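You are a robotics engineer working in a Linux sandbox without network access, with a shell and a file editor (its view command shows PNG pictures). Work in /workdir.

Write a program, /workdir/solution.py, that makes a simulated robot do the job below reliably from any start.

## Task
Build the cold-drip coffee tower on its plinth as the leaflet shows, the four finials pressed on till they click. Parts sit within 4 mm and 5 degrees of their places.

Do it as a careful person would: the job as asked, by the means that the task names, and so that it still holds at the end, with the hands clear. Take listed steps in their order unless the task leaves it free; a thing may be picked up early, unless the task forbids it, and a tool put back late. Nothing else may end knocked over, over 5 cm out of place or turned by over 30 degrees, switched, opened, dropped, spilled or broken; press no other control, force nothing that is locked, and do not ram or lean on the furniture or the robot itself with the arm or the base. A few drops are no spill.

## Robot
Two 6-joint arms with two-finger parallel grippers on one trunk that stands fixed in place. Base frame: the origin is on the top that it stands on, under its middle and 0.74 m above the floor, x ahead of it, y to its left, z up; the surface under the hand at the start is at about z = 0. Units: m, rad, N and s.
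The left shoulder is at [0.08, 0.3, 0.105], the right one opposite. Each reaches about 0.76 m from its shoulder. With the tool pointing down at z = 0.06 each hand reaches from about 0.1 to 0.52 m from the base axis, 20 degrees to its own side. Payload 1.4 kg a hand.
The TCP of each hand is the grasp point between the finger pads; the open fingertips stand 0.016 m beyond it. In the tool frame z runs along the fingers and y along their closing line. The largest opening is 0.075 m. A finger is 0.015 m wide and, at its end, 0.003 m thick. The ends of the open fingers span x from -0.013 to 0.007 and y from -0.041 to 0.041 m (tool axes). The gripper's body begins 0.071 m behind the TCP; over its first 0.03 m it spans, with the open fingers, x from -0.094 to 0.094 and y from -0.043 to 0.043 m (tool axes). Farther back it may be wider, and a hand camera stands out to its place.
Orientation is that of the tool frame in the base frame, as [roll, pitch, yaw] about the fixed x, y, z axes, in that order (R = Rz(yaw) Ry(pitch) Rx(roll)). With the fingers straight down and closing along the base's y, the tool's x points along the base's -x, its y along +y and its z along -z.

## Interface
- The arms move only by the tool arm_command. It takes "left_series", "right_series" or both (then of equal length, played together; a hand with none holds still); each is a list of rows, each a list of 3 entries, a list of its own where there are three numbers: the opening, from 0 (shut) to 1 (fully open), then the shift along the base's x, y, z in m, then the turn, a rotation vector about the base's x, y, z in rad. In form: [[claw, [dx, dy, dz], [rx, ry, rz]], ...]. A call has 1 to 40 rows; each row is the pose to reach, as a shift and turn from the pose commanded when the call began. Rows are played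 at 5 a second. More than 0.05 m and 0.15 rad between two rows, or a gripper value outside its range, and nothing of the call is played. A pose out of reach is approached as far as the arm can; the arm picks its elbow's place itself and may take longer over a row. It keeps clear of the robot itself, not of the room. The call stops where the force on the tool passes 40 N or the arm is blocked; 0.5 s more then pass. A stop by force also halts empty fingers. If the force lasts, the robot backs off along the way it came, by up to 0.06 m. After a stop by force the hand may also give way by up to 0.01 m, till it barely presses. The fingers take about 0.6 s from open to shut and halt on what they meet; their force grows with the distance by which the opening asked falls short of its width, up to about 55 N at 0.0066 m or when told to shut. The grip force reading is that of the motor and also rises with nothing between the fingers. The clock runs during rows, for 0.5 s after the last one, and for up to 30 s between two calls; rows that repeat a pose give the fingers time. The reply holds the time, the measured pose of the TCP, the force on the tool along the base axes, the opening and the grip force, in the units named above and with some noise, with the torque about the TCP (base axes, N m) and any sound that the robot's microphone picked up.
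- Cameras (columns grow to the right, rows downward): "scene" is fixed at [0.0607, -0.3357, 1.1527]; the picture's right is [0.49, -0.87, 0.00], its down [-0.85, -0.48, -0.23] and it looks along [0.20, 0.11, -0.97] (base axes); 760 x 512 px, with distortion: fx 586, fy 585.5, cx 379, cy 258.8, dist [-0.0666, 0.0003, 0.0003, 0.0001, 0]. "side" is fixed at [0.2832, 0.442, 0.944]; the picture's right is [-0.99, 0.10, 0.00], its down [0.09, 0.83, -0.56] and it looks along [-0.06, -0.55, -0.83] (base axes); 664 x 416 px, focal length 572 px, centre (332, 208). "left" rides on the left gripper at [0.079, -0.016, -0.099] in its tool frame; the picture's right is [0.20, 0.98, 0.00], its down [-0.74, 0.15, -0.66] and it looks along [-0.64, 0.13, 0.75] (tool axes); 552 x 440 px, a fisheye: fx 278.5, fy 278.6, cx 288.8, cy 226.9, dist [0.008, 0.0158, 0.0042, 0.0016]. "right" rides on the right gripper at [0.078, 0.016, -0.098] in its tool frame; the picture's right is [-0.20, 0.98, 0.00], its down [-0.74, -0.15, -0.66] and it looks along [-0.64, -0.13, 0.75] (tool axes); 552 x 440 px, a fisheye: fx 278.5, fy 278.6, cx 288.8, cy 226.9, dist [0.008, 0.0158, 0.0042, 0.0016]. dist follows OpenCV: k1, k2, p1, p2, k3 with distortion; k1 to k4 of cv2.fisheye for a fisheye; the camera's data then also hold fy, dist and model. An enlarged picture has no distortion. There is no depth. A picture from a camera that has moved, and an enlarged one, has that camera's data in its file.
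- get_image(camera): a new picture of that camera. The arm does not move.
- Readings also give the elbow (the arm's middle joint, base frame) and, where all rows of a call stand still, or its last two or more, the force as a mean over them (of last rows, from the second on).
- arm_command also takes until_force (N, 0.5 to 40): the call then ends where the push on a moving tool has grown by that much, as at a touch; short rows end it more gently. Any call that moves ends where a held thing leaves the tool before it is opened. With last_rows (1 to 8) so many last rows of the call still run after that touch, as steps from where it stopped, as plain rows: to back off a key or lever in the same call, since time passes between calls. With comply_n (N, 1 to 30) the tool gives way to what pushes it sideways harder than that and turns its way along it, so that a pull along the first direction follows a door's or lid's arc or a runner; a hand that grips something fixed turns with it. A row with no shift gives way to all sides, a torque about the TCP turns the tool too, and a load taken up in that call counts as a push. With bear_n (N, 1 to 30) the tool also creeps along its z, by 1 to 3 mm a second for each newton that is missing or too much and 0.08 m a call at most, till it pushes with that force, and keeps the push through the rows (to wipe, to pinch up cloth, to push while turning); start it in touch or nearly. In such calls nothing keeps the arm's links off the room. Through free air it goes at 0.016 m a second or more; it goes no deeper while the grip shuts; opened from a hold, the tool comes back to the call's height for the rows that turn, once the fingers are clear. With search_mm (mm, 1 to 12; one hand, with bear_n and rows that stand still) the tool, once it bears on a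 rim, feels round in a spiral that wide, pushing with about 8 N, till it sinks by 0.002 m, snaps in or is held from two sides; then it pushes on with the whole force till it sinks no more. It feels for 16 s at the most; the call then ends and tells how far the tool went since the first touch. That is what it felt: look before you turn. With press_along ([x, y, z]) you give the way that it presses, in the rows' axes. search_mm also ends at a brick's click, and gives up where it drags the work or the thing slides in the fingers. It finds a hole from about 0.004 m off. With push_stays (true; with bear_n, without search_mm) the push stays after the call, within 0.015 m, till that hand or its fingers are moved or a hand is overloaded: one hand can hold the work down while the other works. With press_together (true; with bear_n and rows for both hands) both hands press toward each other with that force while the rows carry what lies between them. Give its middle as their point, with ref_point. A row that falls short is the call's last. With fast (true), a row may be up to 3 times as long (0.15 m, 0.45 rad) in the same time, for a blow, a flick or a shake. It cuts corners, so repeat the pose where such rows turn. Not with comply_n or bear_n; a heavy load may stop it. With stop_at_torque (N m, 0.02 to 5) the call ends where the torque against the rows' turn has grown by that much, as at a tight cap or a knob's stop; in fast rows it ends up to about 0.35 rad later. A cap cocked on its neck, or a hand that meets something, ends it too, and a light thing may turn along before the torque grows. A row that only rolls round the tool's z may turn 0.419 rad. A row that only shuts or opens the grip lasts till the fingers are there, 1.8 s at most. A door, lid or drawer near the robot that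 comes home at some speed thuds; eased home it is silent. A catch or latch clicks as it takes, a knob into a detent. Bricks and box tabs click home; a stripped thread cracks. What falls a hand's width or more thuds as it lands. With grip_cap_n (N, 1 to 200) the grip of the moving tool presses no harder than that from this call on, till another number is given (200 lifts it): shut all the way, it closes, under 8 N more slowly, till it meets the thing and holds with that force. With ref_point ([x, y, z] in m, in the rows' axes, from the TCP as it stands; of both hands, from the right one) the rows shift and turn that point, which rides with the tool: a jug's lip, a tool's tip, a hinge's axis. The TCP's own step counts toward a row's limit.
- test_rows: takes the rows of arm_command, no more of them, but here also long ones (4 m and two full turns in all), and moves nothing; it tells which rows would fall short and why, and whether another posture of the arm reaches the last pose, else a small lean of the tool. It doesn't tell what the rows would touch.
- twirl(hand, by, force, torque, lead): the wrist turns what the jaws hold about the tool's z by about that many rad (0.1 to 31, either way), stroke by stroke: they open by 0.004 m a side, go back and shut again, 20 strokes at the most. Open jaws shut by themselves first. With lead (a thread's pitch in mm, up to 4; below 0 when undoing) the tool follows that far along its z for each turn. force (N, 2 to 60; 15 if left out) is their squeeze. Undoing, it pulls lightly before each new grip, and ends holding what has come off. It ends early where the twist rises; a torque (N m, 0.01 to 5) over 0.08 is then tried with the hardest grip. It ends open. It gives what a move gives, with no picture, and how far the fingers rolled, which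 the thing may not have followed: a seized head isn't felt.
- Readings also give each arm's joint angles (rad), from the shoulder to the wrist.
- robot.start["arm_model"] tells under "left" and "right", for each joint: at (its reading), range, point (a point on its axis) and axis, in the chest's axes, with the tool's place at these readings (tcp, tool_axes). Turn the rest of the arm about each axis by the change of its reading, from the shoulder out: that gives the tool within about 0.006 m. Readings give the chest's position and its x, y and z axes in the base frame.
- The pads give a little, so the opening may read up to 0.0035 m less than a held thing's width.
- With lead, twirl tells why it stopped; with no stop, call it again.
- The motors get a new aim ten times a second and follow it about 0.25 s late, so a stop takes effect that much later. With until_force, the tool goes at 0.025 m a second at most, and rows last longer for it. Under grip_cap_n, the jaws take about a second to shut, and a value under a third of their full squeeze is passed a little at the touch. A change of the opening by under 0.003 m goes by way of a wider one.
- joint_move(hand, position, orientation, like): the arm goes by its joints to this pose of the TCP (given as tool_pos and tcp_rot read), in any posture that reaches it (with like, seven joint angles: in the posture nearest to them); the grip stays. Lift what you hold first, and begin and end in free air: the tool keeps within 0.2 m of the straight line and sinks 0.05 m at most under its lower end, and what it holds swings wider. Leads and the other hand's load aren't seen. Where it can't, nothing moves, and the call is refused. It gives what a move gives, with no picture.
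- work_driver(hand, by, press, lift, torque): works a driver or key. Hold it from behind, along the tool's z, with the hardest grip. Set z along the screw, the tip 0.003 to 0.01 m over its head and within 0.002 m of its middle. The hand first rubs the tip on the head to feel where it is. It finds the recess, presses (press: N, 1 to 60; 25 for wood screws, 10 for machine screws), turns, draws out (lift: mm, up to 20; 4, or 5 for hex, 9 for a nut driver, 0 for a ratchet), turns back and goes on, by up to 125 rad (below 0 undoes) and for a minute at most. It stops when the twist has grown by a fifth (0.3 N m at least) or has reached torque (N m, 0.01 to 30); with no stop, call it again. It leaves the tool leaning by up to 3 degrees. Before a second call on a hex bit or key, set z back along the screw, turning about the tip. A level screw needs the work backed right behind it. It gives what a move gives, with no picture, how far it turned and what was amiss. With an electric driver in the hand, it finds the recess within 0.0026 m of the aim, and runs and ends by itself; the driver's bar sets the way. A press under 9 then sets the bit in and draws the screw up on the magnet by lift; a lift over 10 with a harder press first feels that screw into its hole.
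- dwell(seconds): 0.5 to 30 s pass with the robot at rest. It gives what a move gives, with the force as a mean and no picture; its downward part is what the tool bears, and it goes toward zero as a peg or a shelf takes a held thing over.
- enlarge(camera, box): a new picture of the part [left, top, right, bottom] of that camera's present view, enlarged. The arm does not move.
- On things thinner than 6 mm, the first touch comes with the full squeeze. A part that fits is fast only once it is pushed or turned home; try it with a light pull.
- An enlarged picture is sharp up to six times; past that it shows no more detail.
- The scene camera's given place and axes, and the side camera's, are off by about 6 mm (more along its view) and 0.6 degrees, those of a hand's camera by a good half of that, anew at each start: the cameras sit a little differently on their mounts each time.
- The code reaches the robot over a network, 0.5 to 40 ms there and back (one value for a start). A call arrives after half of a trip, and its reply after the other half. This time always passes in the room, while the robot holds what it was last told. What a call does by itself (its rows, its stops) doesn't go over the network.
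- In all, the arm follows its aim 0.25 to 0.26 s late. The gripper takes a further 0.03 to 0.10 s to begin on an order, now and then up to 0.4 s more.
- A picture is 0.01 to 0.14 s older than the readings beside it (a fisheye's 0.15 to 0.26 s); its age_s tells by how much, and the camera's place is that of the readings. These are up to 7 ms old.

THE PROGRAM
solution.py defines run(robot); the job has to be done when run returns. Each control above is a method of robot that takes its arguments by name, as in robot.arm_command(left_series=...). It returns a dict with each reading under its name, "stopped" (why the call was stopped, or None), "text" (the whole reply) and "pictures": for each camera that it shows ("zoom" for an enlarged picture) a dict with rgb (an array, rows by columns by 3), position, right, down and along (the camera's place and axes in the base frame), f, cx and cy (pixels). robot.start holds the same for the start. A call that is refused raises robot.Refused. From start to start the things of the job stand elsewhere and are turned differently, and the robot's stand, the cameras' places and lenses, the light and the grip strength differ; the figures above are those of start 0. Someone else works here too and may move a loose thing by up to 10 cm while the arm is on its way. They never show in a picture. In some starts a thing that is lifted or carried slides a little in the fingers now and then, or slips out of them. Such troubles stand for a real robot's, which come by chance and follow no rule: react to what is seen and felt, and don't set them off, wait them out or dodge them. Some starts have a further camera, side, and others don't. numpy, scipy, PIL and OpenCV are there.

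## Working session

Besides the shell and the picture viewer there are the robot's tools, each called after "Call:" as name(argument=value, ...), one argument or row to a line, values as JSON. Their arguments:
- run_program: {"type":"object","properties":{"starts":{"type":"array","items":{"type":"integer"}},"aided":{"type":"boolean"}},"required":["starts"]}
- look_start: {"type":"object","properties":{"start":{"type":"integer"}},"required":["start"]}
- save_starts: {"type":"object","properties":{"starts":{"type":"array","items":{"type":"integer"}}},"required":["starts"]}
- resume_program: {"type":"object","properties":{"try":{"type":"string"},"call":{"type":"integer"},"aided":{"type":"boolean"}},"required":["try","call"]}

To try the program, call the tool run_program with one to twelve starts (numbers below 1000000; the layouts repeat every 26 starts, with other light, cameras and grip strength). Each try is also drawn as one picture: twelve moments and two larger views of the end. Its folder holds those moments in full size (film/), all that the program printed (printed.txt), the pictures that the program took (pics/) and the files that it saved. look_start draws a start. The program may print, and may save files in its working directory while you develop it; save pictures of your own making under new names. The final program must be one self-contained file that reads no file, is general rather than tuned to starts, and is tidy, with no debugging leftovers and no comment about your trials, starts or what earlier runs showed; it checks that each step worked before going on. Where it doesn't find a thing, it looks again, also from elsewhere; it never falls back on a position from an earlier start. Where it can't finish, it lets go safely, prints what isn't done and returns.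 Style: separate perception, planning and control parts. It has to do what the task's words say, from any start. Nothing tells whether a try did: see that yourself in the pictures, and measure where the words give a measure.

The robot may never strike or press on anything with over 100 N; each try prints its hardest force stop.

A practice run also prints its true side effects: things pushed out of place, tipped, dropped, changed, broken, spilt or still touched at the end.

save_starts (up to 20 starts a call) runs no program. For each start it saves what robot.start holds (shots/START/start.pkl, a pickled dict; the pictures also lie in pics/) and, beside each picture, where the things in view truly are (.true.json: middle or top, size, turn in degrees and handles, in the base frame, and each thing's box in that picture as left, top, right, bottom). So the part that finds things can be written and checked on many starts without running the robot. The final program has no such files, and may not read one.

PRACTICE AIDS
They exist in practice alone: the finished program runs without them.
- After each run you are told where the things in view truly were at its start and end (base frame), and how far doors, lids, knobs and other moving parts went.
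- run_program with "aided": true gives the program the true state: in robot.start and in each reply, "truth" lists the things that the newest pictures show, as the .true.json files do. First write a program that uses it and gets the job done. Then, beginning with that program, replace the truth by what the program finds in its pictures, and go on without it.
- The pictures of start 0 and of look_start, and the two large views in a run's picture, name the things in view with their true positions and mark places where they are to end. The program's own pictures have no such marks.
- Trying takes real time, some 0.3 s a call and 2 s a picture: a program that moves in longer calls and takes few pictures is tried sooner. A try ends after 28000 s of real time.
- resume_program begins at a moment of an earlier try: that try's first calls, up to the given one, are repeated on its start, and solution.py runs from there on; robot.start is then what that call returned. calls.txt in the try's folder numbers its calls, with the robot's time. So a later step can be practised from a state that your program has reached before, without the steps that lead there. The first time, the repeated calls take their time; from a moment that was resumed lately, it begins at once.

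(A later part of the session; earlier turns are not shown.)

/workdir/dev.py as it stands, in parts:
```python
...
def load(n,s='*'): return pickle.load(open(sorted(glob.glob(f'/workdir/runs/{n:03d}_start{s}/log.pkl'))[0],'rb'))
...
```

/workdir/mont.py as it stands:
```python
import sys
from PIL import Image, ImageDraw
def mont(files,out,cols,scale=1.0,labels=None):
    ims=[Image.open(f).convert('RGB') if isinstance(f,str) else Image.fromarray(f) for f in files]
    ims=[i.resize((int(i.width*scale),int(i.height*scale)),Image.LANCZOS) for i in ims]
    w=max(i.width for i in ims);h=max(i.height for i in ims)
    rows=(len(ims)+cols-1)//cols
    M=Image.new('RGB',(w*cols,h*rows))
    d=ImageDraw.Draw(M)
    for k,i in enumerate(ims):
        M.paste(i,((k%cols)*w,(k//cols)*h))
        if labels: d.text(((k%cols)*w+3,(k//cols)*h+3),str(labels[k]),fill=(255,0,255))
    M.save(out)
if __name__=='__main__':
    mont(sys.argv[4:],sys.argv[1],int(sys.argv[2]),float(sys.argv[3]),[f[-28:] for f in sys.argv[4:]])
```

```bash
cd /workdir && cat src/70_hand.py
```

```text
# ---------------------------------------------------------------- control: what one hand can do

class Hand:
    """An arm with its camera: it travels, picks parts up and seats them, or parks and watches its mate do so."""
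    GAP, BITE = 0.003, 0.008
    PECKS = np.array([(0, 0), (0, 0), (0, 0), (1.8, 0), (-1.8, 0), (0, 1.5), (0, -1.5), (3.6, 0), (-3.6, 0)]) / 1000
    RUN_UP = np.array([0, 0, 0.015, 0.02, 0, 0])

    def __init__(self, world, finder, name):
        self.world, self.finder, self.name, self.camera = world, finder, name, world.hands[name]
        self.arm, self.mate, self.grasp, self.barred = Arm(world.robot, self.camera), None, None, []
        self.calibrated, self.parking = False, folded(1.7 * SIDES[name])

    @property
    def load(self):
        return next((body for body in self.world.bodies if body.holder is self.camera), None)

    @property
    def in_tool(self):
        return self.camera.mount @ self.load.pose

    @property
    def parked(self):
        return np.abs(self.parking - self.arm.joints).max() < 0.05

    @property
    def onlookers(self):
        return [self.mate.camera, *self.world.fixed[::-1]]

    def space(self, *skipped, also=(), by_readings=False):
        base = BASES[self.mate.name]
        things = self.world.obstacles(*skipped) + [base, (base[0] @ spin(self.mate.parking[0]), PARKED_ARM), *also]
        return Space(self.name, things, self.barred, self.camera.frames if by_readings else None)

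    def _go(self, posture):
        balls = hand_balls(self.name, max(self.camera.opening, self.arm.opening))
        if self.load:
            balls = np.r_[balls, load_balls(self.load.kind, self.in_tool)]
        path = plan_path(self.space(by_readings=True), self.arm.joints, posture, balls, self.arm.can_follow)
        if path is None:
            self.barred.append(posture)
            raise Mishap("there is no free path")
        self.arm.follow(path, 0.025 if self.load else 0.035)

    def travel(self, posture):
        if not np.all(np.isfinite(posture)):
            raise Mishap("a pose is out of reach")
        if not self.arm.aim_known:
            self._go(folded(self.arm.joints[0]))
            self.arm.restate_aim()
        if np.abs(posture - self.arm.joints).max() > 0.02:
            self._go(posture)

    def rise(self, height):
        self.arm.glide(shift(0, 0, height) @ self.camera.tool(), 0.004 if self.load else 0.006)

    def park(self, plinth):
        """Gets out of the way, and finds how the camera then stands to the plinth."""
        if not self.parked:
            self.arm.opening = WIDEST
            self.travel(self.parking)
            self.camera.loosen(3.0, scale=4.0)
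            for _ in range(2):
                self.world.look(self.camera, plinth)

    def calibrate(self, bodies):
        """Learns the arm's errors from its fingertips and from looks at the first thing that it can get near."""
        self.world.measure_fingers(self.camera)
        for body in bodies:
            postures = vantage_points(self.space(), apply(body.pose, body.kind.height / 2 * UP), 5)
            for posture in postures:
                if self.arm.can_follow([posture]):
                    self.travel(posture)
                    self.world.look(self.camera, body)
            if len(postures) > 2:
                break
        self.world.measure_fingers(self.camera)
        self.calibrated = True

    def admits(self, hold):
        """Whether the robot's own checks let the hand come down to a hold. If not, its posture is barred."""
        tool = hold.pose @ hold.grasp.pose
        above, goal = (self.camera.readings_for(shift(0, 0, z) @ tool) for z in (hold.rise, -0.003))
        corners = [folded(self.arm.joints[0]), folded(goal[0]), above, goal, goal + self.RUN_UP]
        if self.arm.can_follow(corners, hold.grasp.opening):
            return True
        self.barred.append(joints_for(self.name, tool))
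        note('  barred', self.name, goal.round(2))
        return False

    def settle(self, pose, point, play, weights, tries):
        """Brings the tool to a pose, till the weighted miss at a point (in the tool's frame) is within play."""
        bias = np.zeros(6)
        for attempt in range(tries + 1):
            now = self.camera.tool()
            step = np.r_[apply(pose, point) - apply(now, point), rotvec(pose[:3, :3] @ now[:3, :3].T)]
            note('   settle %.1f' % (1000 * np.linalg.norm(weights @ step)), (step * 1000).round(1))
            if np.linalg.norm(step[:3]) > 0.018:
                raise Mishap("the hand is held up on its way")
            good = np.linalg.norm(weights @ step) < play * (1 + 0.08 * attempt)
            if good or attempt == tries or (bias := self.arm.trim(step, point, weights, bias)) is None:
                return

    def sight(self, body, slide):
        """Measures a loose part that may have been nudged or moved."""
        world = self.world
        if body.peg is None:
            world.doubt(body, body.drift(slide))
        elif slide > 0.001 and not world.look(self.camera, rack := world.of_kind(RACK)[0]):
            if world.in_sight(self.camera, rack) and not world.look(self.camera, rack):
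                self.finder.lose(rack)
                raise Mishap("the rack is not where it was")
        for upset in (0.005, 0.012) if body.peg is None else (0.002, 0.004):
            if world.look(self.camera, body, upset=body.drift(upset)):
                return
        self.finder.lose(body)
        raise Mishap(f"the {body.kind.name} is not where it was")

    def pick(self, body, hold):
        kind, world, arm, self.grasp = body.kind, self.world, self.arm, hold.grasp
        likeness, hover = inverse(body.pose) @ hold.pose, hover_height(kind, body.pose)

        def above(height):
            rot = aligning(hold.pose[:3, 2], body.pose[:3, 2]) @ hold.pose[:3, :3]
            return frame(rot if kind.round else (body.pose @ likeness)[:3, :3],
                         body.pose[:3, 3] + height * UP) @ self.grasp.pose

        arm.opening, arm.clicked = self.grasp.opening, False
        self.travel(self.camera.readings_for(above(hover + 0.006)))
        self.sight(body, 0.003)
        arm.glide(above(hover - 0.005))
        self.sight(body, 0.0005)
        arm.glide(above(0.002))
        world.look(self.camera, body)
        arm.relax()
        self.settle(above(0), (0, 0, 0.01), 0.0015, np.diag([1, 1, 0.5, 0.03, 0.03, 0.005 if kind.round else 0.03]), 4)
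        arm.set_opening(0, 6, grip_cap_n=kind.squeeze)
        note('  grip', kind.name, arm.width, arm.reply[self.name + '_finger_force'])
        if not self.grips():
            raise Mishap(f"the fingers missed the {kind.name}")
        world.take(body, self.camera)
        self.check_load([0.0005, 0.002, 0.0003], [0.02, 0.008, 0.03])
        arm.weight = kind.weight
        self.rise(2 * HOVER)
        self.check_load([0.0005, 0.0002, 0.0005], [0.004, 0.02, 0.004])

    def grips(self):
        return bool(self.arm.opening == 0 and -0.005 < self.arm.width - self.grasp.width < 0.003)

    def _slip(self, slides, twists):
        """Covariance of the held part's pose for slides along the tool's axes and twists about the pads."""
        axes = self.camera.mount[:3, :3].T
        lever = carried(self.load.pose[:3, 3] - apply(inverse(self.camera.mount), (0, 0, 0.005)))
        return lever @ block_diag(axes, axes) @ variances(slides, twists) @ block_diag(axes, axes).T @ lever.T

    def check_load(self, slides, twists):
        """Measures the held part, which has settled in the fingers by about this much, or may have slid further."""
        self.world.doubt(self.load, self._slip(slides, twists))
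        for slide in (0.003, 0.008) * self.grips():
            upset = self._slip([slide, 0.0007, slide], [0.015, 35 * slide, 0.015])
            if self.world.look(self.camera, self.load, upset=upset):
                return
        raise Mishap(f"the {self.load.kind.name} is not seen in the fingers")

    def carry_above(self, seat, rise):
        """Takes the held part to above a pose. Returns the turn about its own axis with which it will stand there."""
        kind, grasp = self.load.kind, replace(self.grasp, pose=inverse(self.in_tool))
        for _ in range(8):
            score, pose = best_stance(self.space(), kind, seat, grasp, rise)
            if score > 0 and self.admits(Hold(score, None, grasp, pose, rise)):
                self.travel(self.camera.readings_for(shift(0, 0, rise) @ pose @ grasp.pose))
                self.check_load([0.0002] * 3, [0.002, 0.005, 0.002])
                return inverse(seat) @ pose
        raise Mishap(f"the {kind.name} sits in the fingers so that it cannot be put there")

    def align(self, step, by_own_camera=True):
        """Measures the held part and its seat together. The hand's own camera is weak in depth; a second one helps."""
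        guides, ray = [guide.body for guide in step.guides], unit(self.load.pose[:3, 3])
        found = [self.world.look(self.camera, *group) for group in (guides[:1], guides[1:]) * by_own_camera]
        depth = block_diag(np.outer(ray, ray) * 0.003 ** 2, np.zeros((3, 3)))
        seen = self.world.compare(self.onlookers, self.load, guides, depth)
        note('  second view', seen)
        if by_own_camera and not seen and not any(found):
            self.camera.loosen(3.0, scale=4.0)
            raise Mishap(f"the seat of the {step.kind.name} is not seen")

    def height_over(self, step):
        """How far the highest point of the held part's foot is above its seat."""
        foot = np.c_[PINS, [0] * 4] / 1000 if self.load.kind is SHELF else np.zeros((1, 3))
        return apply(self.camera.tool() @ self.in_tool, foot)[:, 2].max() - step.seat()[2, 3]

    def enter(self, step, pose):
        """Lowers the held part into the mouth of its fit, which it meets with the tool at this pose."""
        arm, point = self.arm, self.in_tool[:3, 3]
        rates = arm.sinking_rates(point)
        weights = np.diag([1, 1, 0.4, 0.03, 0.03, 0.005 if step.kind.round else 0.055])
        weights[:2, 2] = arm.slopes(point)[:2] @ rates
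        arm.relax()
        self.settle(self.camera.tool(self.camera.readings_for(pose) - self.GAP * rates), point, step.play, weights, 8)
        gap = apply(self.camera.tool(), point)[2] - apply(pose, point)[2]
        note_truth('  before', self, step)
        arm.advance(rates * (gap + self.BITE), 8)
        note('  entered %.1f' % (1000 * (self.height_over(step) - step.depth)), (step_between(self.camera.tool() @ self.in_tool, pose @ self.in_tool) * 1000).round(1))
        return self.height_over(step) < max(step.depth - 0.55 * self.BITE, 0.0035)

    def sink(self, step, above):
        """Lowers the held part down its fit, stage by stage while it follows. Returns whether it is seen to be home."""
        height = self.height_over(step)
        for level in np.linspace(height, -0.002, int(max(height, 0) / 0.012) + 2)[1:]:
            self.arm.glide(above(level), 0.003)
            note('  down', (step_between(self.camera.tool() @ self.in_tool, above(0) @ self.in_tool) * 1000).round(1), self.arm.reply[self.name + '_force'])
            if self.height_over(step) > level + 0.007:
                return False
        if step.kind is FINIAL:
            self.press_home()
        if not self.arm.clicked:
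            self.arm.relax()
            self.camera.loosen(0.8)
            self.check_load([0.0003] * 3, [0.004, 0.01, 0.004])
            self.world.look(self.camera, step.guides[0].body)
            self.align(step, by_own_camera=False)
        note('  home? %.1f' % (1000 * self.height_over(step)), self.arm.clicked)
        return self.height_over(step) < (0.0015 if step.kind is FINIAL else 0.0035)

    def press_home(self):
        """Presses the held part down, harder and harder, till it clicks."""
        arm, point, force = self.arm, self.in_tool[:3, 3], 0
        arm.relax()
        posture = arm.joints
        while not arm.clicked and force < 18:
            arm.push(posture, point, force + 6, force)
            force += 6
        if force:
            arm.push(posture, point, 0, force)

    def place(self, step):
        """Sets the held part on its seat. After a miss it measures again, and then tries spots round the seat."""
        likeness = self.carry_above(step.seat(), step.rise + HOVER)
        ahead = unit((self.world.placing(self.load)[0] - self.camera.locate()[0])[:3, 3] * [1, 1, 0])
        aside = np.zeros(3)

        def above(height):
            return frame(pos=aside + height * UP) @ step.seat() @ likeness @ inverse(self.in_tool)

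        if step.rise > step.depth + HOVER:
            self.align(step)
            self.arm.glide(above(step.rise + self.GAP), 0.004)
        else:
            self.world.look(self.camera, step.guides[0].body)
        for attempt, (along, across) in enumerate(self.PECKS):
            aside = along * ahead + across * np.cross(UP, ahead)
            self.arm.glide(above(step.depth + self.GAP + 0.001), 0.004)
            self.check_load([0.0003] * 3, [0.003, 0.01, 0.003])
            self.align(step)
            self.arm.clicked = False
            if self.enter(step, above(step.depth)) and self.sink(step, above) or self.fastened():
                return
            for guide in step.supports:
                self.world.doubt(guide.body, standing(0.0004) * (guide.kind is not PLINTH))
        self.arm.glide(above(step.rise + HOVER), 0.004)
        raise Mishap(f"the {step.kind.name} does not go in")

    def fastened(self):
        return self.arm.clicked and self.load.kind is FINIAL

    def put_down(self, spot, gap=0.0):
        """Lets go of the held part at a spot on the table, or this far above it."""
        body, likeness = self.load, self.carry_above(shift(0, 0, gap) @ spot, 2 * HOVER)
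        for height, pace in ((0.004, 0.004), (-0.003, 0.002)):
            self.arm.glide(shift(0, 0, gap + height) @ spot @ likeness @ inverse(self.in_tool), pace)
        self.let_go()
        body.pose = frame(aligning(body.pose[:3, 2], spot[:3, 2]) @ body.pose[:3, :3], [*body.pose[:2, 3], spot[2, 3]])
        self.world.doubt(body, body.drift(0.003))

    def let_go(self):
        body, arm = self.load, self.arm
        arm.weight = 0.0
        arm.relax()
        self.world.leave(body)
        arm.set_opening(min(self.grasp.width + 0.012, self.grasp.opening), 4)
        self.rise(hover_height(body.kind, body.pose))

    def recover(self):
        """After a mishap, gets clear of whatever the hand is near, and writes off a part that it no longer holds."""
        if self.load and self.fastened():
            return
        self.arm.set_opening(self.arm.opening, 4)
        self.arm.aim_known = False
        if self.load and not self.grips():
            note('  LOST', self.load.kind.name, self.arm.width, self.camera.tool()[:3, 3].round(3))
            self.finder.lose(self.load)
            self.arm.weight = 0.0
        if not self.load and self.arm.opening == 0:
            self.arm.set_opening(self.grasp.opening, 4)
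        balls = hand_balls(self.name, self.arm.opening)
        if self.load or self.space(by_readings=True).clearance(self.arm.joints[None], balls)[0] < 0.02:
            self.rise(0.04)
```

```bash
cd /workdir && cat src/80_job.py; cat e7.py; cat build.sh
```

```text
# ---------------------------------------------------------------- the job

class Stuck(Exception):
    """The job cannot go on."""


class Builder:
    """Works through the leaflet, and puts right what goes wrong on the way."""
    STANCES = [(1.7, -0.35, 1.35, 1.45), (0, -0.35, 1.35, 1.45), (2.4, 0.3, 0.5, 1.45), (0.9, -0.35, 1.35, 1.45)]
    ATTEMPTS = 8

    def __init__(self, robot):
        self.world = World(robot)
        self.finder = Finder(self.world)
        self.hands = {name: Hand(self.world, self.finder, name) for name in SIDES}
        for hand, mate in itertools.permutations(self.hands.values()):
            hand.mate, hand.arm.other = mate, mate.arm
        self.steps = leaflet_steps()

    @property
    def plinth(self):
        return next(iter(self.world.of_kind(PLINTH)), None)

    def call_up(self, hand, *bodies):
        """Gets a hand ready for work, and its mate out of the way."""
        hand.mate.park(self.plinth)
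        if not hand.calibrated:
            hand.calibrate([self.plinth, *self.world.of_kind(RACK), *bodies])

    def hiding_places(self):
        """Where a thing was last seen, and points round the tower and the arms' bases, the nearest to it first."""
        last = self.plinth.pose[:3, 3] if self.finder.last_loss is None else self.finder.last_loss
        rings = [apply(pose, 0.11 * circle(4)) for pose in (self.plinth.pose, *(base for base, _ in BASES.values()))]
        return sorted([last, *np.concatenate(rings)], key=lambda point: np.linalg.norm(point - last))

    def viewpoints(self):
        """Moves the arms on and on, and yields each camera that then shows something new."""
        for count, (swing, *posture) in enumerate(self.STANCES):
            for hand in self.hands.values():
                with suppress(Mishap):
                    hand.travel(np.r_[swing * SIDES[hand.name], posture, 0, 0])
            yield from self.world.fixed[:1 + (count > 0)]
        for point in self.hiding_places() if self.plinth else ():
            for hand in sorted(self.hands.values(), key=lambda hand: np.linalg.norm(point - shoulder(hand.name))):
                postures = vantage_points(hand.space(), point, 2)
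                for posture in postures:
                    with suppress(Mishap):
                        self.call_up(hand)
                        hand.travel(posture)
                        yield hand.camera
                if postures:
                    break

    def survey(self, least_views=1):
        """Looks for whatever is missing from one viewpoint after another, and then once more with less care."""
        for least_quality in (0.72, 0.62):
            for count, camera in enumerate(self.viewpoints(), 1):
                self.finder.scan(camera, least_quality)
                note('survey', camera.name, {k.name: n for k, n in self.finder.missing().items()})
                if count >= least_views and not self.finder.missing():
                    return

    def begin(self):
        """Finds the kit, and where each hand is to park: facing the plinth or, if that is near, turned outward."""
        for hand in self.hands.values():
            with suppress(Mishap):
                hand.arm.follow([folded(0)], 0.035)
                hand.arm.restate_aim()
        self.survey(2)
        if not self.plinth:
            raise Stuck("the plinth was not found")
        self.steps[0].body, self.finder.foreign = self.plinth, self.finder.covered
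        for hand in self.hands.values():
            x, y, _ = self.plinth.pose[:3, 3] - shoulder(hand.name)
            hand.parking = folded(np.arctan2(y, x) + 1.3 * SIDES[hand.name] * (np.hypot(x, y) < 0.28))

    def loose(self, kind):
        return [body for body in self.world.of_kind(kind) if not body.seated]

    def spots_for(self, body, lying):
        """Where a part can be put down: standing if it can stand, and if asked for also lying."""
        things = self.world.obstacles(body)
        rests = [False] * (body.kind is not NEEDLE) + [True] * bool(lying and body.kind.toppled)
        return [spot for rest in rests for spot in free_spots(body.kind, rest, self.finder.bare, things)]

    def choose_clearing(self):
        """A part that the tower would shut in, and the transfer that takes it to open ground, or None."""
        tower = [(self.plinth.pose, TOWER)]
        for body in [body for kind in (SHELF, CYLINDER, FILTER, FINIAL, FLASK, LID) for body in self.loose(kind)]:
            spaces, later = ([hand.space(body, also=things) for hand in self.hands.values()] for things in ([], tower))
            if not holds_at(body.kind, body.pose, 2 * HOVER, itertools.product(later, grasps_of(body.kind))):
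                if transfer := plan_clearing(spaces, later, body.kind, body.pose, self.spots_for(body, False)):
                    return body, transfer
        return None

    def choose(self, step):
        """The part to take for a step, and the transfer to make with it."""
        if step is self.steps[1] and (clearing := self.choose_clearing()):
            return clearing
        loose = self.loose(step.kind)
        if not loose:
            raise Stuck(f"no {step.kind.name} was found")
        for indirect in (False, True):
            options = []
            for body in loose:
                spots = self.spots_for(body, lies(body.pose)) if indirect else []
                spaces = [hand.space(body) for hand in self.hands.values()]
                if transfer := plan_transfer(spaces, step.kind, body.pose, step.seat(), step.rise + HOVER, spots):
                    parked = self.hands[transfer.source.space.hand].parked
                    options.append((transfer.score * (0.85 if parked else 1), body, transfer))
            best = max(options, key=lambda option: option[0], default=None)
            if best and (indirect or best[0] > 0.2):
                return best[1:]
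        raise Stuck(f"there is no way to take a {step.kind.name} to its seat")

    def fetch(self, step):
        """Picks up a part for a step. Returns the hand that holds it, or None if it had to be put down on the way."""
        self.finder.take_stock(self.world.fixed[0])
        if self.finder.stale or not self.loose(step.kind):
            self.survey()
        for _ in range(30):
            body, transfer = self.choose(step)
            hand = self.hands[transfer.source.space.hand]
            self.call_up(hand, body)
            if hand.admits(transfer.source) and hand.admits(transfer.target):
                break
        else:
            raise Stuck(f"the arms cannot get to the {step.kind.name}")
        note('STEP', body.kind.name, hand.name, round(transfer.score, 2), round(np.degrees(np.pi - lean_of(transfer.source.grasp.pose))), transfer.source.grasp.width, transfer.direct or (transfer.target.pose[:2, 3], lies(transfer.target.pose)), 'LYING' * int(lies(body.pose)))
        hand.pick(body, transfer.source)
        if transfer.direct:
            return hand
        hand.put_down(transfer.target.pose)
        return None

    def holder(self):
        return next((hand for hand in self.hands.values() if hand.load), None)

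    def mount(self, step):
        hand = self.holder()
        if hand and hand.load.kind is not step.kind:
            self.set_aside(hand)
        elif hand := hand or self.fetch(step):
            body = hand.load
            if not hand.fastened():
                hand.place(step)
            fastened = hand.fastened()
            hand.let_go()
            self.verify(hand, step, body, fastened)

    def verify(self, hand, step, body, fastened):
        """Checks that the part that was let go of stands on its seat."""
        world, guides, twist = self.world, [guide.body for guide in step.guides], 0.02 * (not step.kind.round)
        world.doubt(body, variances([0.0012] * 3, [0.02, 0.02, twist]))
        for guide in step.supports:
            world.doubt(guide.body, standing(0.0004) * (guide.kind is not PLINTH))
        world.look(hand.camera, guides[0])
        upset = variances([0.003] * 3, [0.05, 0.05, 2 * twist])
        seen = [bool(world.look(hand.camera, body, upset=upset)), world.compare(hand.onlookers, body, guides)]
        seat = step.seat()
        miss = body.pose[:3, 3] - seat[:3, 3]
        note('  placed', seen, (miss * 1000).round(1), round(np.degrees(lean_of(body.pose)), 1))
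        if not fastened and not any(seen):
            self.finder.lose(body)
            raise Mishap(f"the {step.kind.name} is not seen on its seat")
        if not fastened and (np.hypot(*miss[:2]) > 0.0045 or miss[2] > 0.003 or lean_of(body.pose) > 0.085):
            raise Mishap(f"the {step.kind.name} is not home")
        pose = frame(rot_z(yaw_of(body.pose)), seat[:3, 3])
        world.rest_on(body, step.supports[0].body, pose, standing(step.play) + variances([0] * 5, twist / 2))
        world.look(hand.camera, body)
        body.seated, step.body = True, body

    def set_aside(self, hand):
        """Puts the held part down safely: on the table, standing if it can, or the needle in its cup."""
        body, peg = hand.load, ON_RACK[-1][1]
        option = [(hand.space(), replace(hand.grasp, pose=inverse(hand.in_tool)))]
        for rack in self.world.of_kind(RACK) * (body.kind is NEEDLE):
            if holds_at(NEEDLE, rack.pose @ peg, 2 * HOVER, option):
                support = Step(RACK, [], (0, 0, 0), 0, 0, 0, [], rack)
                hand.place(Step(NEEDLE, [support], peg[:3, 3] * 1000, 13, 13, 0.7, [support]))
                hand.let_go()
                self.world.rest_on(body, rack, rack.pose @ peg, standing(0.001))
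                body.peg = peg
                return
        for lying, gap in ((False, 0), (False, 0.006), (True, 0), (True, 0.015)):
            holds = [(hold.score, spot) for spot in self.spots_for(body, lying)
                     for hold in holds_at(body.kind, shift(0, 0, gap) @ spot, 2 * HOVER, option)]
            if holds:
                hand.put_down(max(holds, key=lambda hold: hold[0])[1], gap)
                return
        raise Mishap(f"there is no room to put the {body.kind.name} down")

    def recover(self, regrasp):
        for hand in self.hands.values():
            with suppress(Mishap):
                hand.recover()
        if regrasp and (hand := self.holder()):
            with suppress(Mishap):
                if hand.fastened():
                    return
                self.set_aside(hand)

    def build(self):
        for step in self.steps[1:]:
            note_state(self)
            for hand in self.hands.values():
                hand.barred = []
            mishaps = 0
            for _ in range(self.ATTEMPTS):
                try:
                    if not step.body:
                        self.mount(step)
                except Mishap as mishap:
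                    note('MISHAP', mishap)
                    mishaps += 1
                    self.recover(regrasp=mishaps % 2 == 0)
            if not step.body:
                raise Stuck(f"the {step.kind.name} could not be seated")

    def finish(self):
        """Leaves the hands empty and clear."""
        for _ in range(3):
            if self.holder():
                self.recover(regrasp=True)
        for hand in self.hands.values():
            with suppress(Mishap):
                hand.travel(folded(1.7 * SIDES[hand.name]))
def run(robot):
    import traceback
    robot = Recorder(robot)
    _REC.append(robot)
    b = None
    try:
        if _STATE:
            b = load_state(_b64.b64decode(_STATE[1]), robot)
            _BASE[0] = _STATE[0]
            for old, new in zip(b.steps, leaflet_steps()):
                old.at, old.depth, old.rise, old.play = new.at, new.depth, new.rise, new.play
        else:
            b = Builder(robot)
            b.begin()
        b.build()
    except Exception:
        note(traceback.format_exc())
    try:
        b.finish()
        if not b.steps[-1].body:
            for c in b.world.fixed:
                b.world.picture(c)
    except Exception:
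        note(traceback.format_exc())
    finally:
        robot.save()
        _pickle.dump(dict(fits=_FITS, bodies=[(x.kind.name, x.pose) for x in b.world.bodies], errors={h: c.errors for h, c in b.world.hands.items()}), open('fits.pkl', 'wb'))
        open('notes.txt', 'w').write('\n'.join(_NOTES) + '\n')
        print(sum(s.body is not None for s in b.steps), [n[:70] for n in _NOTES if 'MISHAP' in n or 'Trace' in n or 'LOST' in n][:6])
#!/bin/bash
# usage: build.sh [extra.py]  -> solution.py
cd /workdir; python3 - "$@" <<'P'
import glob,sys
fs=sorted(glob.glob('src/*.py'))+sys.argv[1:]
open('solution.py','w').write('\n\n\n'.join(open(f).read().strip('\n') for f in fs)+'\n')
P
python3 -m py_compile solution.py && wc -l solution.py
```

```bash
cd /workdir && cat e8.py | head -70; cat k9.py; python3 k9.py 017 | cut -c1-170 | head -120
```

```text
def run(robot):
    import traceback, types
    robot = Recorder(robot)
    _REC.append(robot)
    _CAP[0] = 750
    rng = np.random.default_rng(int(robot.start['pictures']['scene']['rgb'].sum()))
    names = {LEG: 'wooden leg', POST: 'brass post', SHELF: 'tower shelf', CARAFE: 'carafe', CYLINDER: 'narrow coffee cylinder', FLASK: 'wide water flask', FILTER: 'drip filter', NEEDLE: 'valve needle', LID: 'flask lid', FINIAL: 'finial'}
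    b, res, others = Builder(robot), [], []
    try:
        b.begin()
        note_state(b)
        places = b.hiding_places
        b.hiding_places = lambda: places()[:2]
        b.choose_clearing = lambda: None
        for s in b.steps[1:]:
            s.body = types.SimpleNamespace(pose=s.seat())
        order = [*rng.permutation([2, 9, 19])[:2], *rng.permutation([1, 7, 18])[:1], *rng.permutation([8, 14, 14, 20, 6, 3, 10])[:3]]
        for n in rng.permutation(order):
            step, dropped, t0 = b.steps[n], False, len(robot.log)
            for h in b.hands.values():
                h.barred = []
            for attempt in range(7):
                try:
                    hand = b.holder() or b.fetch(step)
                    if not hand:
                        continue
                    body = hand.load
                    if not dropped:
                        robot.drop = int(rng.integers(4, 16)), hand.grasp.width
                        for x in (others := [x for x in b.loose(step.kind) if x is not body]):
                            x.seated = True
                    hand.carry_above(step.seat(), step.rise + HOVER)
                    note('ERECT', step.kind.name, round(np.degrees(lean_of(b.world.placing(body)[0])), 1), [(t['centre'], t['tilt']) for t in robot.truth if t['name'] == names[step.kind] and t['centre'][2] > .07 + .005 * (n != 1) - .02 * (n == 1)])
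                    res.append(step.kind.name[-6:] + ' ok')
                    b.set_aside(hand)
                    body.seated = True
                    break
                except Mishap as m:
                    note('MISHAP', m)
                    b.recover(attempt > 2 and attempt % 2 == 1)
                    if 'injected' in str(m):
                        dropped = True
                        with suppress(Mishap):
                            next(b.viewpoints())
                        b.world.picture(b.world.fixed[0])
                        note('FELL', step.kind.name, [(t['centre'], t['tilt'], t['yaw']) for t in robot.truth if t['name'] == names[step.kind] and (t['tilt'] > 5 or n not in (2, 3, 9, 10))])
                except Stuck as m:
                    note('STUCK', m)
                    res.append(step.kind.name[-6:] + ' ' + str(m)[:12])
                    b.world.picture(b.world.fixed[0])
                    cam = b.world.fixed[0]
                    for t in [t for t in robot.truth if t['name'] == names[step.kind] and t['tilt'] > 20]:
                        note('TRUE', t)
                        b.world.zoom(cam, apply(inverse(cam.pose), [t['centre']]), .07)
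                    for x in b.loose(step.kind):
                        x.seated = True
                    while step.kind in b.finder.missing():
                        b.world.bodies.append(Body(b.world.belief, step.kind, shift(-.5, 0, 0), np.eye(6) * 1e-6))
                        b.world.bodies[-1].seated = True
                    break
            else:
                res.append(step.kind.name[-6:] + ' tries')
            robot.drop = None
            for x in others:
                x.seated = False
    except Exception:
        note(traceback.format_exc())
        res.append('EXC')
    try:
        b.finish()
import glob,re,sys
for f in sorted(glob.glob(f'runs/{sys.argv[1]}_start*/notes.txt')):
    out=[];n=0
    for l in open(f):
        w=l.split()
        if not w: continue
        if 'survey' in l: n+=1;continue
        t=None
        if 'FELL' in l: t='\n  '+w[0]+' '+re.sub(r'[\[\](),]','',l.split('FELL')[1].strip().split(' ',1)[-1] if l.split('FELL')[1].split()[0] in('wooden','brass','valve','coffee','water','drip') else l.split('FELL')[1].strip()).replace('0.','.')[:48]
        elif 'lying?' in l and 'None' not in l:
            q=float(l.split(',')[-2])
            if q>.6: t='?%s%.2f'%(w[2][:2],q)
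        elif 'STEP' in l and ('LYING' in l or 'np.' in l): t='L'*('LYING' in l)+'%s%s'%(re.search(r'(left|right)',l)[1][0],'>' if 'np.' in l else '')
        elif 'MISHAP' in l and 'injected' not in l: t='M:'+l.split('MISHAP')[1].strip()[-22:].replace(' ','_')
        elif 'STUCK' in l: t='STUCK%d'%n
        elif 'ERECT' in l: t='OK%d'%n
        if t:
            if 'FELL' in l: n=0
            if not out or out[-1]!=t: out.append(t)
    print(f[14:16],re.sub(r'(\?\S+ )(\?\S+ ){3,}',r'\1?.. ',' '.join(out)))
70 
  92 leg .276 .337 .016 104 -82.0 ?sc0.68 STUCK22 M:er_is_not_where_it_was 
  362 cylinder .218 .052 .053 0 38.0
72 
  93 leg  ?sc0.62 ?ri0.85 STUCK9 
  195 finial  ?sc0.64 ?sc0.61 ?sc0.62 OK8 ?sc0.65 ?.. 
  529 needle .35 -.368 .01 98 126.0 ?sc0.75 STUCK1 
  573 post  ?ri0.84 STUCK22
73 
  94 post  ?si0.88 STUCK3 
  154 leg  ?si0.84 STUCK3 
  216 finial .395 -.254 .012 0 96.0 OK1 
  285 flask .367 -.415 .036 0 -43.0 ?sc0.76 OK1 
  361 post  ?ri0.62 STUCK22 
  579 lid .359 -.419 .012 0 1.0 OK1
74 
  90 finial  r> OK1 
  185 flask .308 -.366 .029 90 -176.0 ?sc0.71 Lr OK1 
  261 needle .404 -.15 .007 94 -92.0 ?sc0.76 Lr OK1 M:_the_valve_needle_down OK1 M:_the_valve_needle_down OK1 M:_the_valve_needle_down OK1 M:_the_valve_needle_down OK1 M:
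  384 lid .262 -.612 .012 0 -95.0 STUCK22
75 
  96 post .385 -.334 .007 90 -111.0 ?sc0.89 STUCK1 
  141 finial  ?sc0.85 Lr> Lr OK1 
  240 cylinder .385 -.357 .033 0 -163.0 OK1 
  310 shelf .274 -.301 .036 0 -9.0 .119 .113 .005 0 11 STUCK22 
  464 leg .339 -.151 .009 90 162.0 ?sc0.84 Lr OK1 
  544 needle .345 -.282 .007 94 149.0 STUCK22
76 
  98 needle .333 -.425 .007 94 15.0 ?sc0.78 Lr OK1 
  170 carafe .341 -.413 .04 26 112.0 ?si0.62 ?si0.64 Lr> M:fe_is_not_where_it_was ?si0.68 Lr> M:fe_is_not_where_it_was ?si0.65 Lr> M:fe_is_not_where_it_was ?si0.65 Lr> M:
77 
  87 post .29 .196 .007 90 -121.0 ?si0.89 Ll OK3 
  172 finial  ?sc0.90 Lr OK1 
  274 post .415 .271 .007 90 -173.0 ?le0.64 ?le0.74 STUCK11 
  402 filter .343 -.096 .03 0 142.0 OK1 
  474 needle .39 .115 .007 94 -102.0 ?sc0.75 Ll OK1 
  550 carafe .263 .09 .051 0 -14.0 M:ot_seen_in_the_fingers
80 
  93 post  ?ri0.78 STUCK20 
  277 filter .289 -.312 .056 0 18.0 STUCK22 
  581 finial  M:al_is_not_where_it_was
84 M:ot_seen_in_the_fingers 
  95 post .202 .264 .007 90 -92.0 ?sc0.79 Ll> Ll OK1 
  223 carafe .311 -.416 .031 0 2.0 OK1 
  293 needle .19 -.083 .007 94 18.0 ?sc0.72 ?.. STUCK8 
  389 lid .168 -.568 .016 143 77.0 STUCK20 M:lf_is_not_where_it_was 
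  587 shelf .299 .063 .005 0 -86.0 .255 -.101 .036 0 - OK3 
  682 leg 
94 
  89 flask .292 -.286 .029 90 -146.0 ?si0.84 Lr OK3 
  190 leg  ?si0.83 Lr M:eg_is_not_where_it_was ?ri0.68 ?ri0.81 STUCK14 
  410 post .335 -.072 .019 75 -63.0 STUCK22 
  650 post .335 -.072 .019 75 -63.0 ?si0.94 STUCK3 
  722 finial  ?si0.63
95 
  95 post  ?ri0.84 STUCK20 
  284 carafe .348 -.263 .028 90 69.0 ?sc0.75 Lr> Lr OK1 
  386 leg .31 -.144 .009 90 -63.0 ?sc0.89 STUCK1 
  431 finial  OK1 
  502 post .336 -.223 .023 81 -82.0 ?ri0.74 STUCK10 
  614 filter .331 -.318 .03 0 -66.0 OK1
```

```bash
cd /workdir && cat rec.py; cat rv.py; cat k8.py; ls runs/017_start75 | head -30
```

```text
import pickle as _pickle, time as _time, io as _io, base64 as _b64, zlib as _zlib
np.set_printoptions(precision=4, suppress=True, linewidth=200)


class Recorder:
    def __init__(self, robot):
        self._r, self.start, self.Refused, self.log, self.tag, self.truth, self.drop = robot, robot.start, robot.Refused, [], None, None, None

    def __getattr__(self, name):
        def call(**k):
            if len(self.log) > _CAP[0]:
                _CAP[0] += 60
                raise RuntimeError('CAP')
            key = next((x for x in k if x.endswith('_series')), None)
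            drop = self.drop and name == 'arm_command' and len(k[key]) >= 8 and k[key][0][0] == 0 and np.linalg.norm(k[key][-1][1]) > .06
            if drop:
                n, w = self.drop
                n, self.drop = min(n, len(k[key]) - 3), None
                k[key] = k[key][:n] + [[min((w + .01) / .075, 1), *row[1:]] for row in k[key][n:n + 3]]
            r = getattr(self._r, name)(**k)
            if drop:
                r['stopped'] = 'injected drop'
            self.truth = r.get('truth') or self.truth
            keep = {**r, 'pictures': {n: {**p, 'rgb': cv2.imencode('.jpg', p['rgb'], [1, 95])[1]} for n, p in r.get('pictures', {}).items()}}
            self.log.append(dict(name=name, tag=self.tag, args=k, r=keep))
            return r
        return call

    def save(self):
        _pickle.dump(dict(start=self.start, log=self.log), open('log.pkl', 'wb'))


_REC, _NOTES, _FITS, _BASE = [], [], [], [0]
_KINDS = [PLINTH, RACK, LEG, POST, SHELF, CARAFE, CYLINDER, FLASK, FILTER, NEEDLE, LID, FINIAL, LEAFLET]


def note(*a):
    _NOTES.append('%d ' % (len(_REC[0].log) if _REC else 0) + ' '.join(str(x) for x in a))


def note_fit(self, camera, view, body, fit, prior):
    if not _REC:
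        return
    C = camera.locate(view)[0]
    _FITS.append(dict(call=len(_REC[0].log) - 1, cam=camera.name, kind=body.kind.name, pose=fit.pose, prior=prior, q=fit.quality, n=len(fit.points), held=bool(body.holder),
                      C=C, riders=0, mount=getattr(camera, 'mount', None), opening=getattr(camera, 'opening', 0), seated=body.seated,
                      others=[(b.kind.name, self.sighting(camera, b, view)[0]) for b in self.bodies if b is not body]))
    d = step_between(prior, fit.pose)
    note('    see', camera.name[:2], body.kind.name + '*' * bool(body.holder), '%.2f' % fit.quality, len(fit.points), (C[:3, :3] @ d[:3] * 1000).round(1), (C[:3, :3] @ d[3:] * 1000).round())


def note_truth(text, hand, step):
    T, w = _REC[0].truth, hand.world
    if not T:
        return
    def err(b):
        m = apply(w.placing(b)[0], b.kind.height / 2 * UP)
        c = min((np.array(t['centre']) for t in T if abs(t['size'][2] - b.kind.height) < .0015), key=lambda c: np.linalg.norm(c - m), default=m * np.nan)
        return m - c
    base = np.mean([err(s.body) for s in step.supports], axis=0)
    note(text, 'belief-truth held', (err(hand.load) * 1000).round(1), 'support', (base * 1000).round(1))


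class _P(_pickle.Pickler):
    def persistent_id(self, o):
        if isinstance(o, Recorder):
            return 'robot'
        if isinstance(o, Kind):
            return _KINDS.index(o)
        if isinstance(o, View):
            return ('view', {k: v for k, v in o.__dict__.items() if k in ('size', 'focal', 'centre', 'model', 'dist', 'told_pose')})
        if isinstance(o, (Builder, World, Finder, Hand, Arm, Step, Body, Belief, HandCamera, FixedCamera, Grasp)):
            if id(o) not in self.seen:
                self.seen[id(o)] = (len(self.seen), o)
            return ('obj', type(o).__name__, self.seen[id(o)][0])


def note_state(b):
    for h in b.hands.values():
        h.arm.reply = {k: v for k, v in h.arm.reply.items() if k not in ('pictures', 'truth')}
    f = _io.BytesIO()
    p = _P(f)
    p.seen, k = {}, 0
    p.dump(b)
    while k < len(p.seen):
        p.dump(list(p.seen.values())[k][1].__dict__)
        k += 1
    open('state_%02d_%d.bin' % (sum(s.body is not None for s in b.steps), _BASE[0] + len(_REC[0].log)), 'wb').write(_zlib.compress(f.getvalue()))


def load_state(data, robot):
    objs = {}
    class U(_pickle.Unpickler):
        def persistent_load(self, i):
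            if i == 'robot':
                return robot
            if isinstance(i, int):
                return _KINDS[i]
            if i[0] == 'view':
                v = object.__new__(View)
                v.__dict__.update(i[1])
                return v
            if i[2] not in objs:
                objs[i[2]] = object.__new__(globals()[i[1]])
            return objs[i[2]]
    u = U(_io.BytesIO(_zlib.decompress(data)))
    b, k = u.load(), 0
    while k < len(objs):
        objs[k].__dict__.update(u.load())
        k += 1
    return b


_STATE = None
_CAP = [1400]
from dev import *
def getrun(n,s):
    L=load(n,s);F=pickle.load(open(f'/workdir/runs/{n:03d}_start{s}/fits.pkl','rb'));return L,F
def viewof(L,i):
    p=dict(list(L['log'][i]['r']['pictures'].values())[0])
    if p['rgb'].ndim<3: p['rgb']=cv2.imdecode(p['rgb'],1)
    return View(p)
KINDS={k.name:k for k in (PLINTH,RACK,LEG,POST,SHELF,CARAFE,CYLINDER,FLASK,FILTER,NEEDLE,LID,FINIAL,LEAFLET)}
def occ_of(f):
    o=placed(hand_shape(f['opening']),inverse(f['mount'])) if f['mount'] is not None else []
    for n,p in f['others']: o+=placed(KINDS[n].shape,p)
    return o
def show(L,F,calls,out,cols=3,s=1,over=True):
    ims=[]
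    for f in F['fits']:
        if f['call']+1 in calls:
            v=viewof(L,f['call']);im=cv2.resize(v.rgb,None,fx=s,fy=s,interpolation=cv2.INTER_CUBIC)
            if over: im=draw(v,KINDS[f['kind']].shape,f['pose'],occ_of(f) if not f['riders'] else (),im,s=s)
            cv2.putText(im,'%d %s %.2f'%(f['call']+1,f['kind'],f['q']),(5,20),0,.6,(0,0,255),2);ims.append(cv2.resize(im,(int(552*s),int(440*s))))
    while len(ims)%cols: ims.append(ims[0]*0)
    cv2.imwrite(out,np.vstack([np.hstack(ims[i:i+cols]) for i in range(0,len(ims),cols)])[...,::-1])
from dev import *
class R: pass
L=load(16,69);b=load_state(open(sorted(glob.glob('runs/016_start69/state_*'))[-1],'rb').read(),R())
from rv import viewof
i=max(j for j,l in enumerate(L['log']) if l['name']=='get_image' and l['args']['camera']=='scene');v=viewof(L,i)
r=[l['r'] for l in L['log'][:i] if 'left_tool_pos' in l['r']][-1]
for h in SIDES: b.world.hands[h].joints=joints_for(h,told_pose(r,h))
f=b.finder;f.foreign=f.covered;f.lost=[];c=b.world.fixed[0];x=b.world.of_kind(CYLINDER)[0];x.holder=c;b.world.forget(x);f.lost=[x]
b.world.picture=lambda c:v;b.world.zoom=lambda *a:v
t=time.time();f.scan(c,.72);print(time.time()-t,sys.modules["dev"]._NOTES,len(b.world.clutter))
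top=TopView(v,c.pose);k=top.shadow_of(f._arm_clouds(c)+f._thing_clouds())|f.foreign
im=top._laid_out(v.rgb,0)[0].copy();im[k]=im[k]//2+np.uint8([100,0,0]);cv2.imwrite('v/a.png',cv2.resize(im[::-1,::-1,::-1],None,fx=1.6,fy=1.6))
calls.txt
film
film.png
fits.pkl
log.pkl
notes.txt
pics
printed.txt
solution.py
state_01_35.bin
```

```bash
cd /workdir && cat dev.py | head -60; cat > m1.py <<'E'
from rv import *
import re
names = {'wooden leg':'wooden leg','brass post':'brass post','shelf':'tower shelf','carafe':'carafe','coffee cylinder':'narrow coffee cylinder','water flask':'wide water flask','drip filter':'drip filter','valve needle':'valve needle','lid':'flask lid'}
out=[]
for s in (70,72,73,74,75,76,77,80,84,94,95):
    L=load(17,s);N=open(f'runs/017_start{s}/notes.txt').read().split('\n');log=L['log']
    for i,l in enumerate(N):
        if 'FELL' in l:
            c=int(l.split()[0]);k=next((n for n in names if 'FELL '+n in l),None)
            if not k: continue
            lost=[x for x in N[:i] if 'LOST' in x][-1];p=np.array(re.search(r'\[(.*)\]',lost)[1].split(),float)
            st=int([x for x in N[:i] if 'STEP' in x][-1].split()[0])
            before=[t for e in log[max(0,st-60):st] for t in e['r'].get('truth') or [] if t['name']==names[k]]
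            j=next((j for j in range(c-1,min(c+40,len(log))) if any(t['name']==names[k] and min([np.linalg.norm(np.subtract(t['centre'],b['centre'])) for b in before]+[1])>.004 for t in log[j]['r'].get('truth') or [])),None)
            if j is None: print(s,c,k,'none');continue
            t=max([t for t in log[j]['r']['truth'] if t['name']==names[k]],key=lambda t:min([np.linalg.norm(np.subtract(t['centre'],b['centre'])) for b in before]+[1]))
            print(s,c,k,j-c,p,t['centre'],t['tilt'],'d=%.0f'%(1000*np.linalg.norm(p[:2]-t['centre'][:2])))
            out.append(dict(s=s,c=c,kind=k,loss=p,t=t))
pickle.dump(out,open('v/drops.pkl','wb'))
E
python3 m1.py
```

```text
import glob,pickle,sys,time,os,json
os.environ.setdefault('OMP_NUM_THREADS','1')
_src=''.join(open(f).read()+'\n\n' for f in sorted(glob.glob('/workdir/src/*.py')))
_src+=open('/workdir/rec.py').read()
open('/workdir/v/_all.py','w').write(_src)
exec(compile(_src,'/workdir/v/_all.py','exec'))
from mont import mont
import xlib as xl
np.set_printoptions(precision=4,suppress=True,linewidth=200)
def load(n,s='*'): return pickle.load(open(sorted(glob.glob(f'/workdir/runs/{n:03d}_start{s}/log.pkl'))[0],'rb'))
def pics(L,pre=''):
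    return [(l['tag'],list(l['r']['pictures'].values())[0],l) for l in L['log'] if l['tag'] and l['tag'].startswith(pre) and l['r'].get('pictures')]
def draw(view,shape,pose,occ=(),im=None,col=(255,0,0),s=2,crop=False):
    if im is None: im=cv2.resize(view.rgb,None,fx=s,fy=s,interpolation=cv2.INTER_CUBIC)
    l=outline_of(view,shape,pose,occ)
    for u in (l.pixels+0.5)*s-0.5: cv2.circle(im,tuple(np.rint(u*8).astype(int).tolist()),8,col,-1,cv2.LINE_AA,3)
    if crop and len(l.pixels):
        a=np.maximum(l.pixels.min(0)*s-25,0).astype(int);b=(l.pixels.max(0)*s+25).astype(int);im=im[a[1]:b[1],a[0]:b[0]]
    return im
def cov_world(C,sig):
    R=np.kron(np.eye(2),C[:3,:3].T);return R@np.diag(np.square(sig))@R.T
def truth(s):
    T={}
    for f in glob.glob(f'/workdir/shots/{s}/pics/*.true.json'):
        for t in json.load(open(f))['things']: T[(t['name'],tuple(t['centre']))]=t
    return list(T.values())
def start(s): return pickle.load(open(f'/workdir/shots/{s}/start.pkl','rb'))
def rack_of(T):
    n=[t for t in T if t['name']=='valve needle'][0];R=rot_z(np.radians(n['yaw']));return frame(R,np.r_[n['centre'][:2],0]-R@[.105,0,0])
SURV=[(8,0),(8,3),(8,9),(9,1),(9,2),(9,5),(9,7),(9,10),(9,12)]
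KN={'wooden leg':LEG,'brass post':POST,'tower shelf':SHELF,'carafe':CARAFE,'narrow coffee cylinder':CYLINDER,'wide water flask':FLASK,'drip filter':FILTER,'valve needle':NEEDLE,'flask lid':LID}
def tpose(t): return frame(rot_z(np.radians(t['yaw'])),[*t['centre'][:2],t['foot_top_z'][0]])
class FakeSurvey:
    def __init__(s,r,n): s.L=load(r,n);s.start=s.L['start'];s.n=0
    def get_image(s,camera): return {'pictures':{camera:pics(s.L,'scene 1.7' if camera=='scene' else 'side')[0][1]}}
    def enlarge(s,camera,box):
        s.n+=1;c=np.array(box).reshape(2,2).mean(0);T=pics(s.L,'tile')
        t,p,l=min(T,key=lambda x:np.abs((np.array(x[2]['args']['box']).reshape(2,2).mean(0)-c)/[111,75]).max())
        tb=np.array(l['args']['box']).reshape(2,2);k=760/222;b=(np.array(box).reshape(2,2)-tb[0])*k
        if np.abs((tb.mean(0)-c)/[111,75]).max()>.8: return {'pictures':{'zoom':pics(s.L,'scene 1.7')[0][1]}}
        b=np.clip(b,0,[760,511]).astype(int);return {'pictures':{'zoom':{**p,'rgb':p['rgb'][b[0,1]:b[1,1],b[0,0]:b[1,0]],'cx':p['cx']-b[0,0],'cy':p['cy']-b[0,1]}}}
70 92 wooden leg -1 [0.338 0.3   0.239] [0.276, 0.337, 0.016] 104 d=72
70 362 coffee cylinder -1 [0.211 0.046 0.197] [0.218, 0.052, 0.053] 0 d=9
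72 93 wooden leg -1 [ 0.329 -0.231  0.186] [0.324, -0.189, 0.053] 0 d=42
72 529 valve needle -1 [ 0.351 -0.343  0.265] [0.35, -0.368, 0.01] 98 d=25
72 573 brass post -1 [ 0.267 -0.449  0.209] [0.32, -0.42, 0.049] 0 d=60
73 94 brass post -1 [ 0.381 -0.138  0.19 ] [0.4, -0.084, 0.049] 0 d=57
73 154 wooden leg -1 [ 0.315 -0.207  0.145] [0.338, -0.148, 0.053] 0 d=63
73 285 water flask -1 [ 0.373 -0.354  0.206] [0.367, -0.415, 0.036] 0 d=61
73 361 brass post -1 [ 0.315 -0.041  0.172] [0.35, -0.002, 0.058] 0 d=52
73 579 lid -1 [ 0.354 -0.365  0.237] [0.359, -0.419, 0.012] 0 d=54
74 185 water flask -1 [ 0.27  -0.252  0.24 ] [0.308, -0.366, 0.029] 90 d=120
74 261 valve needle -1 [ 0.279 -0.187  0.345] [0.404, -0.15, 0.007] 94 d=130
74 384 lid none
75 96 brass post -1 [ 0.3   -0.345  0.212] [0.385, -0.334, 0.007] 90 d=86
75 240 coffee cylinder -1 [ 0.334 -0.333  0.164] [0.385, -0.357, 0.033] 0 d=56
75 310 shelf -1 [ 0.258 -0.348  0.156] [0.274, -0.301, 0.036] 0 d=50
75 464 wooden leg -1 [ 0.359 -0.136  0.173] [0.339, -0.151, 0.009] 90 d=25
75 544 valve needle -1 [ 0.347 -0.267  0.303] [0.345, -0.282, 0.007] 94 d=15
76 98 valve needle -1 [ 0.31  -0.385  0.322] [0.333, -0.425, 0.007] 94 d=46
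76 170 carafe -1 [ 0.278 -0.407  0.085] [0.341, -0.413, 0.04] 26 d=63
77 87 brass post -1 [0.363 0.165 0.181] [0.29, 0.196, 0.007] 90 d=79
77 274 brass post -1 [0.393 0.235 0.15 ] [0.415, 0.271, 0.007] 90 d=42
77 402 drip filter -1 [ 0.329 -0.048  0.224] [0.343, -0.096, 0.03] 0 d=50
77 474 valve needle -1 [0.286 0.101 0.334] [0.39, 0.115, 0.007] 94 d=105
77 550 carafe -1 [0.286 0.101 0.334] [0.263, 0.09, 0.051] 0 d=25
80 93 brass post -1 [ 0.399 -0.12   0.209] [0.412, -0.093, 0.058] 0 d=30
80 277 drip filter -1 [ 0.257 -0.312  0.242] [0.289, -0.312, 0.056] 0 d=32
84 95 brass post -1 [0.195 0.296 0.297] [0.202, 0.264, 0.007] 90 d=33
84 223 carafe -1 [ 0.326 -0.381  0.092] [0.311, -0.416, 0.031] 0 d=38
84 293 valve needle -1 [ 0.254 -0.107  0.363] [0.19, -0.083, 0.007] 94 d=68
84 389 lid -1 [ 0.253 -0.455  0.152] [0.168, -0.568, 0.016] 143 d=141
84 587 shelf -1 [ 0.257 -0.11   0.16 ] [0.255, -0.101, 0.036] 0 d=9
84 682 wooden leg -1 [0.318 0.153 0.169] [0.327, 0.205, 0.053] 0 d=53
94 89 water flask -1 [ 0.353 -0.259  0.214] [0.292, -0.286, 0.029] 90 d=67
94 190 wooden leg -1 [ 0.319 -0.113  0.141] [0.35, -0.04, 0.053] 0 d=79
94 410 brass post -1 [ 0.324 -0.104  0.221] [0.335, -0.072, 0.019] 75 d=34
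94 650 brass post -1 [0.403 0.099 0.154] [0.403, 0.14, 0.058] 0 d=41
95 95 brass post -1 [ 0.376 -0.23   0.214] [0.391, -0.185, 0.058] 0 d=47
95 284 carafe -1 [ 0.308 -0.318  0.133] [0.348, -0.263, 0.028] 90 d=68
95 386 wooden leg -1 [ 0.299 -0.09   0.212] [0.31, -0.144, 0.009] 90 d=55
95 502 brass post -1 [ 0.37  -0.236  0.236] [0.336, -0.223, 0.023] 81 d=36
95 614 drip filter -1 [ 0.274 -0.318  0.23 ] [0.331, -0.318, 0.03] 0 d=57
```

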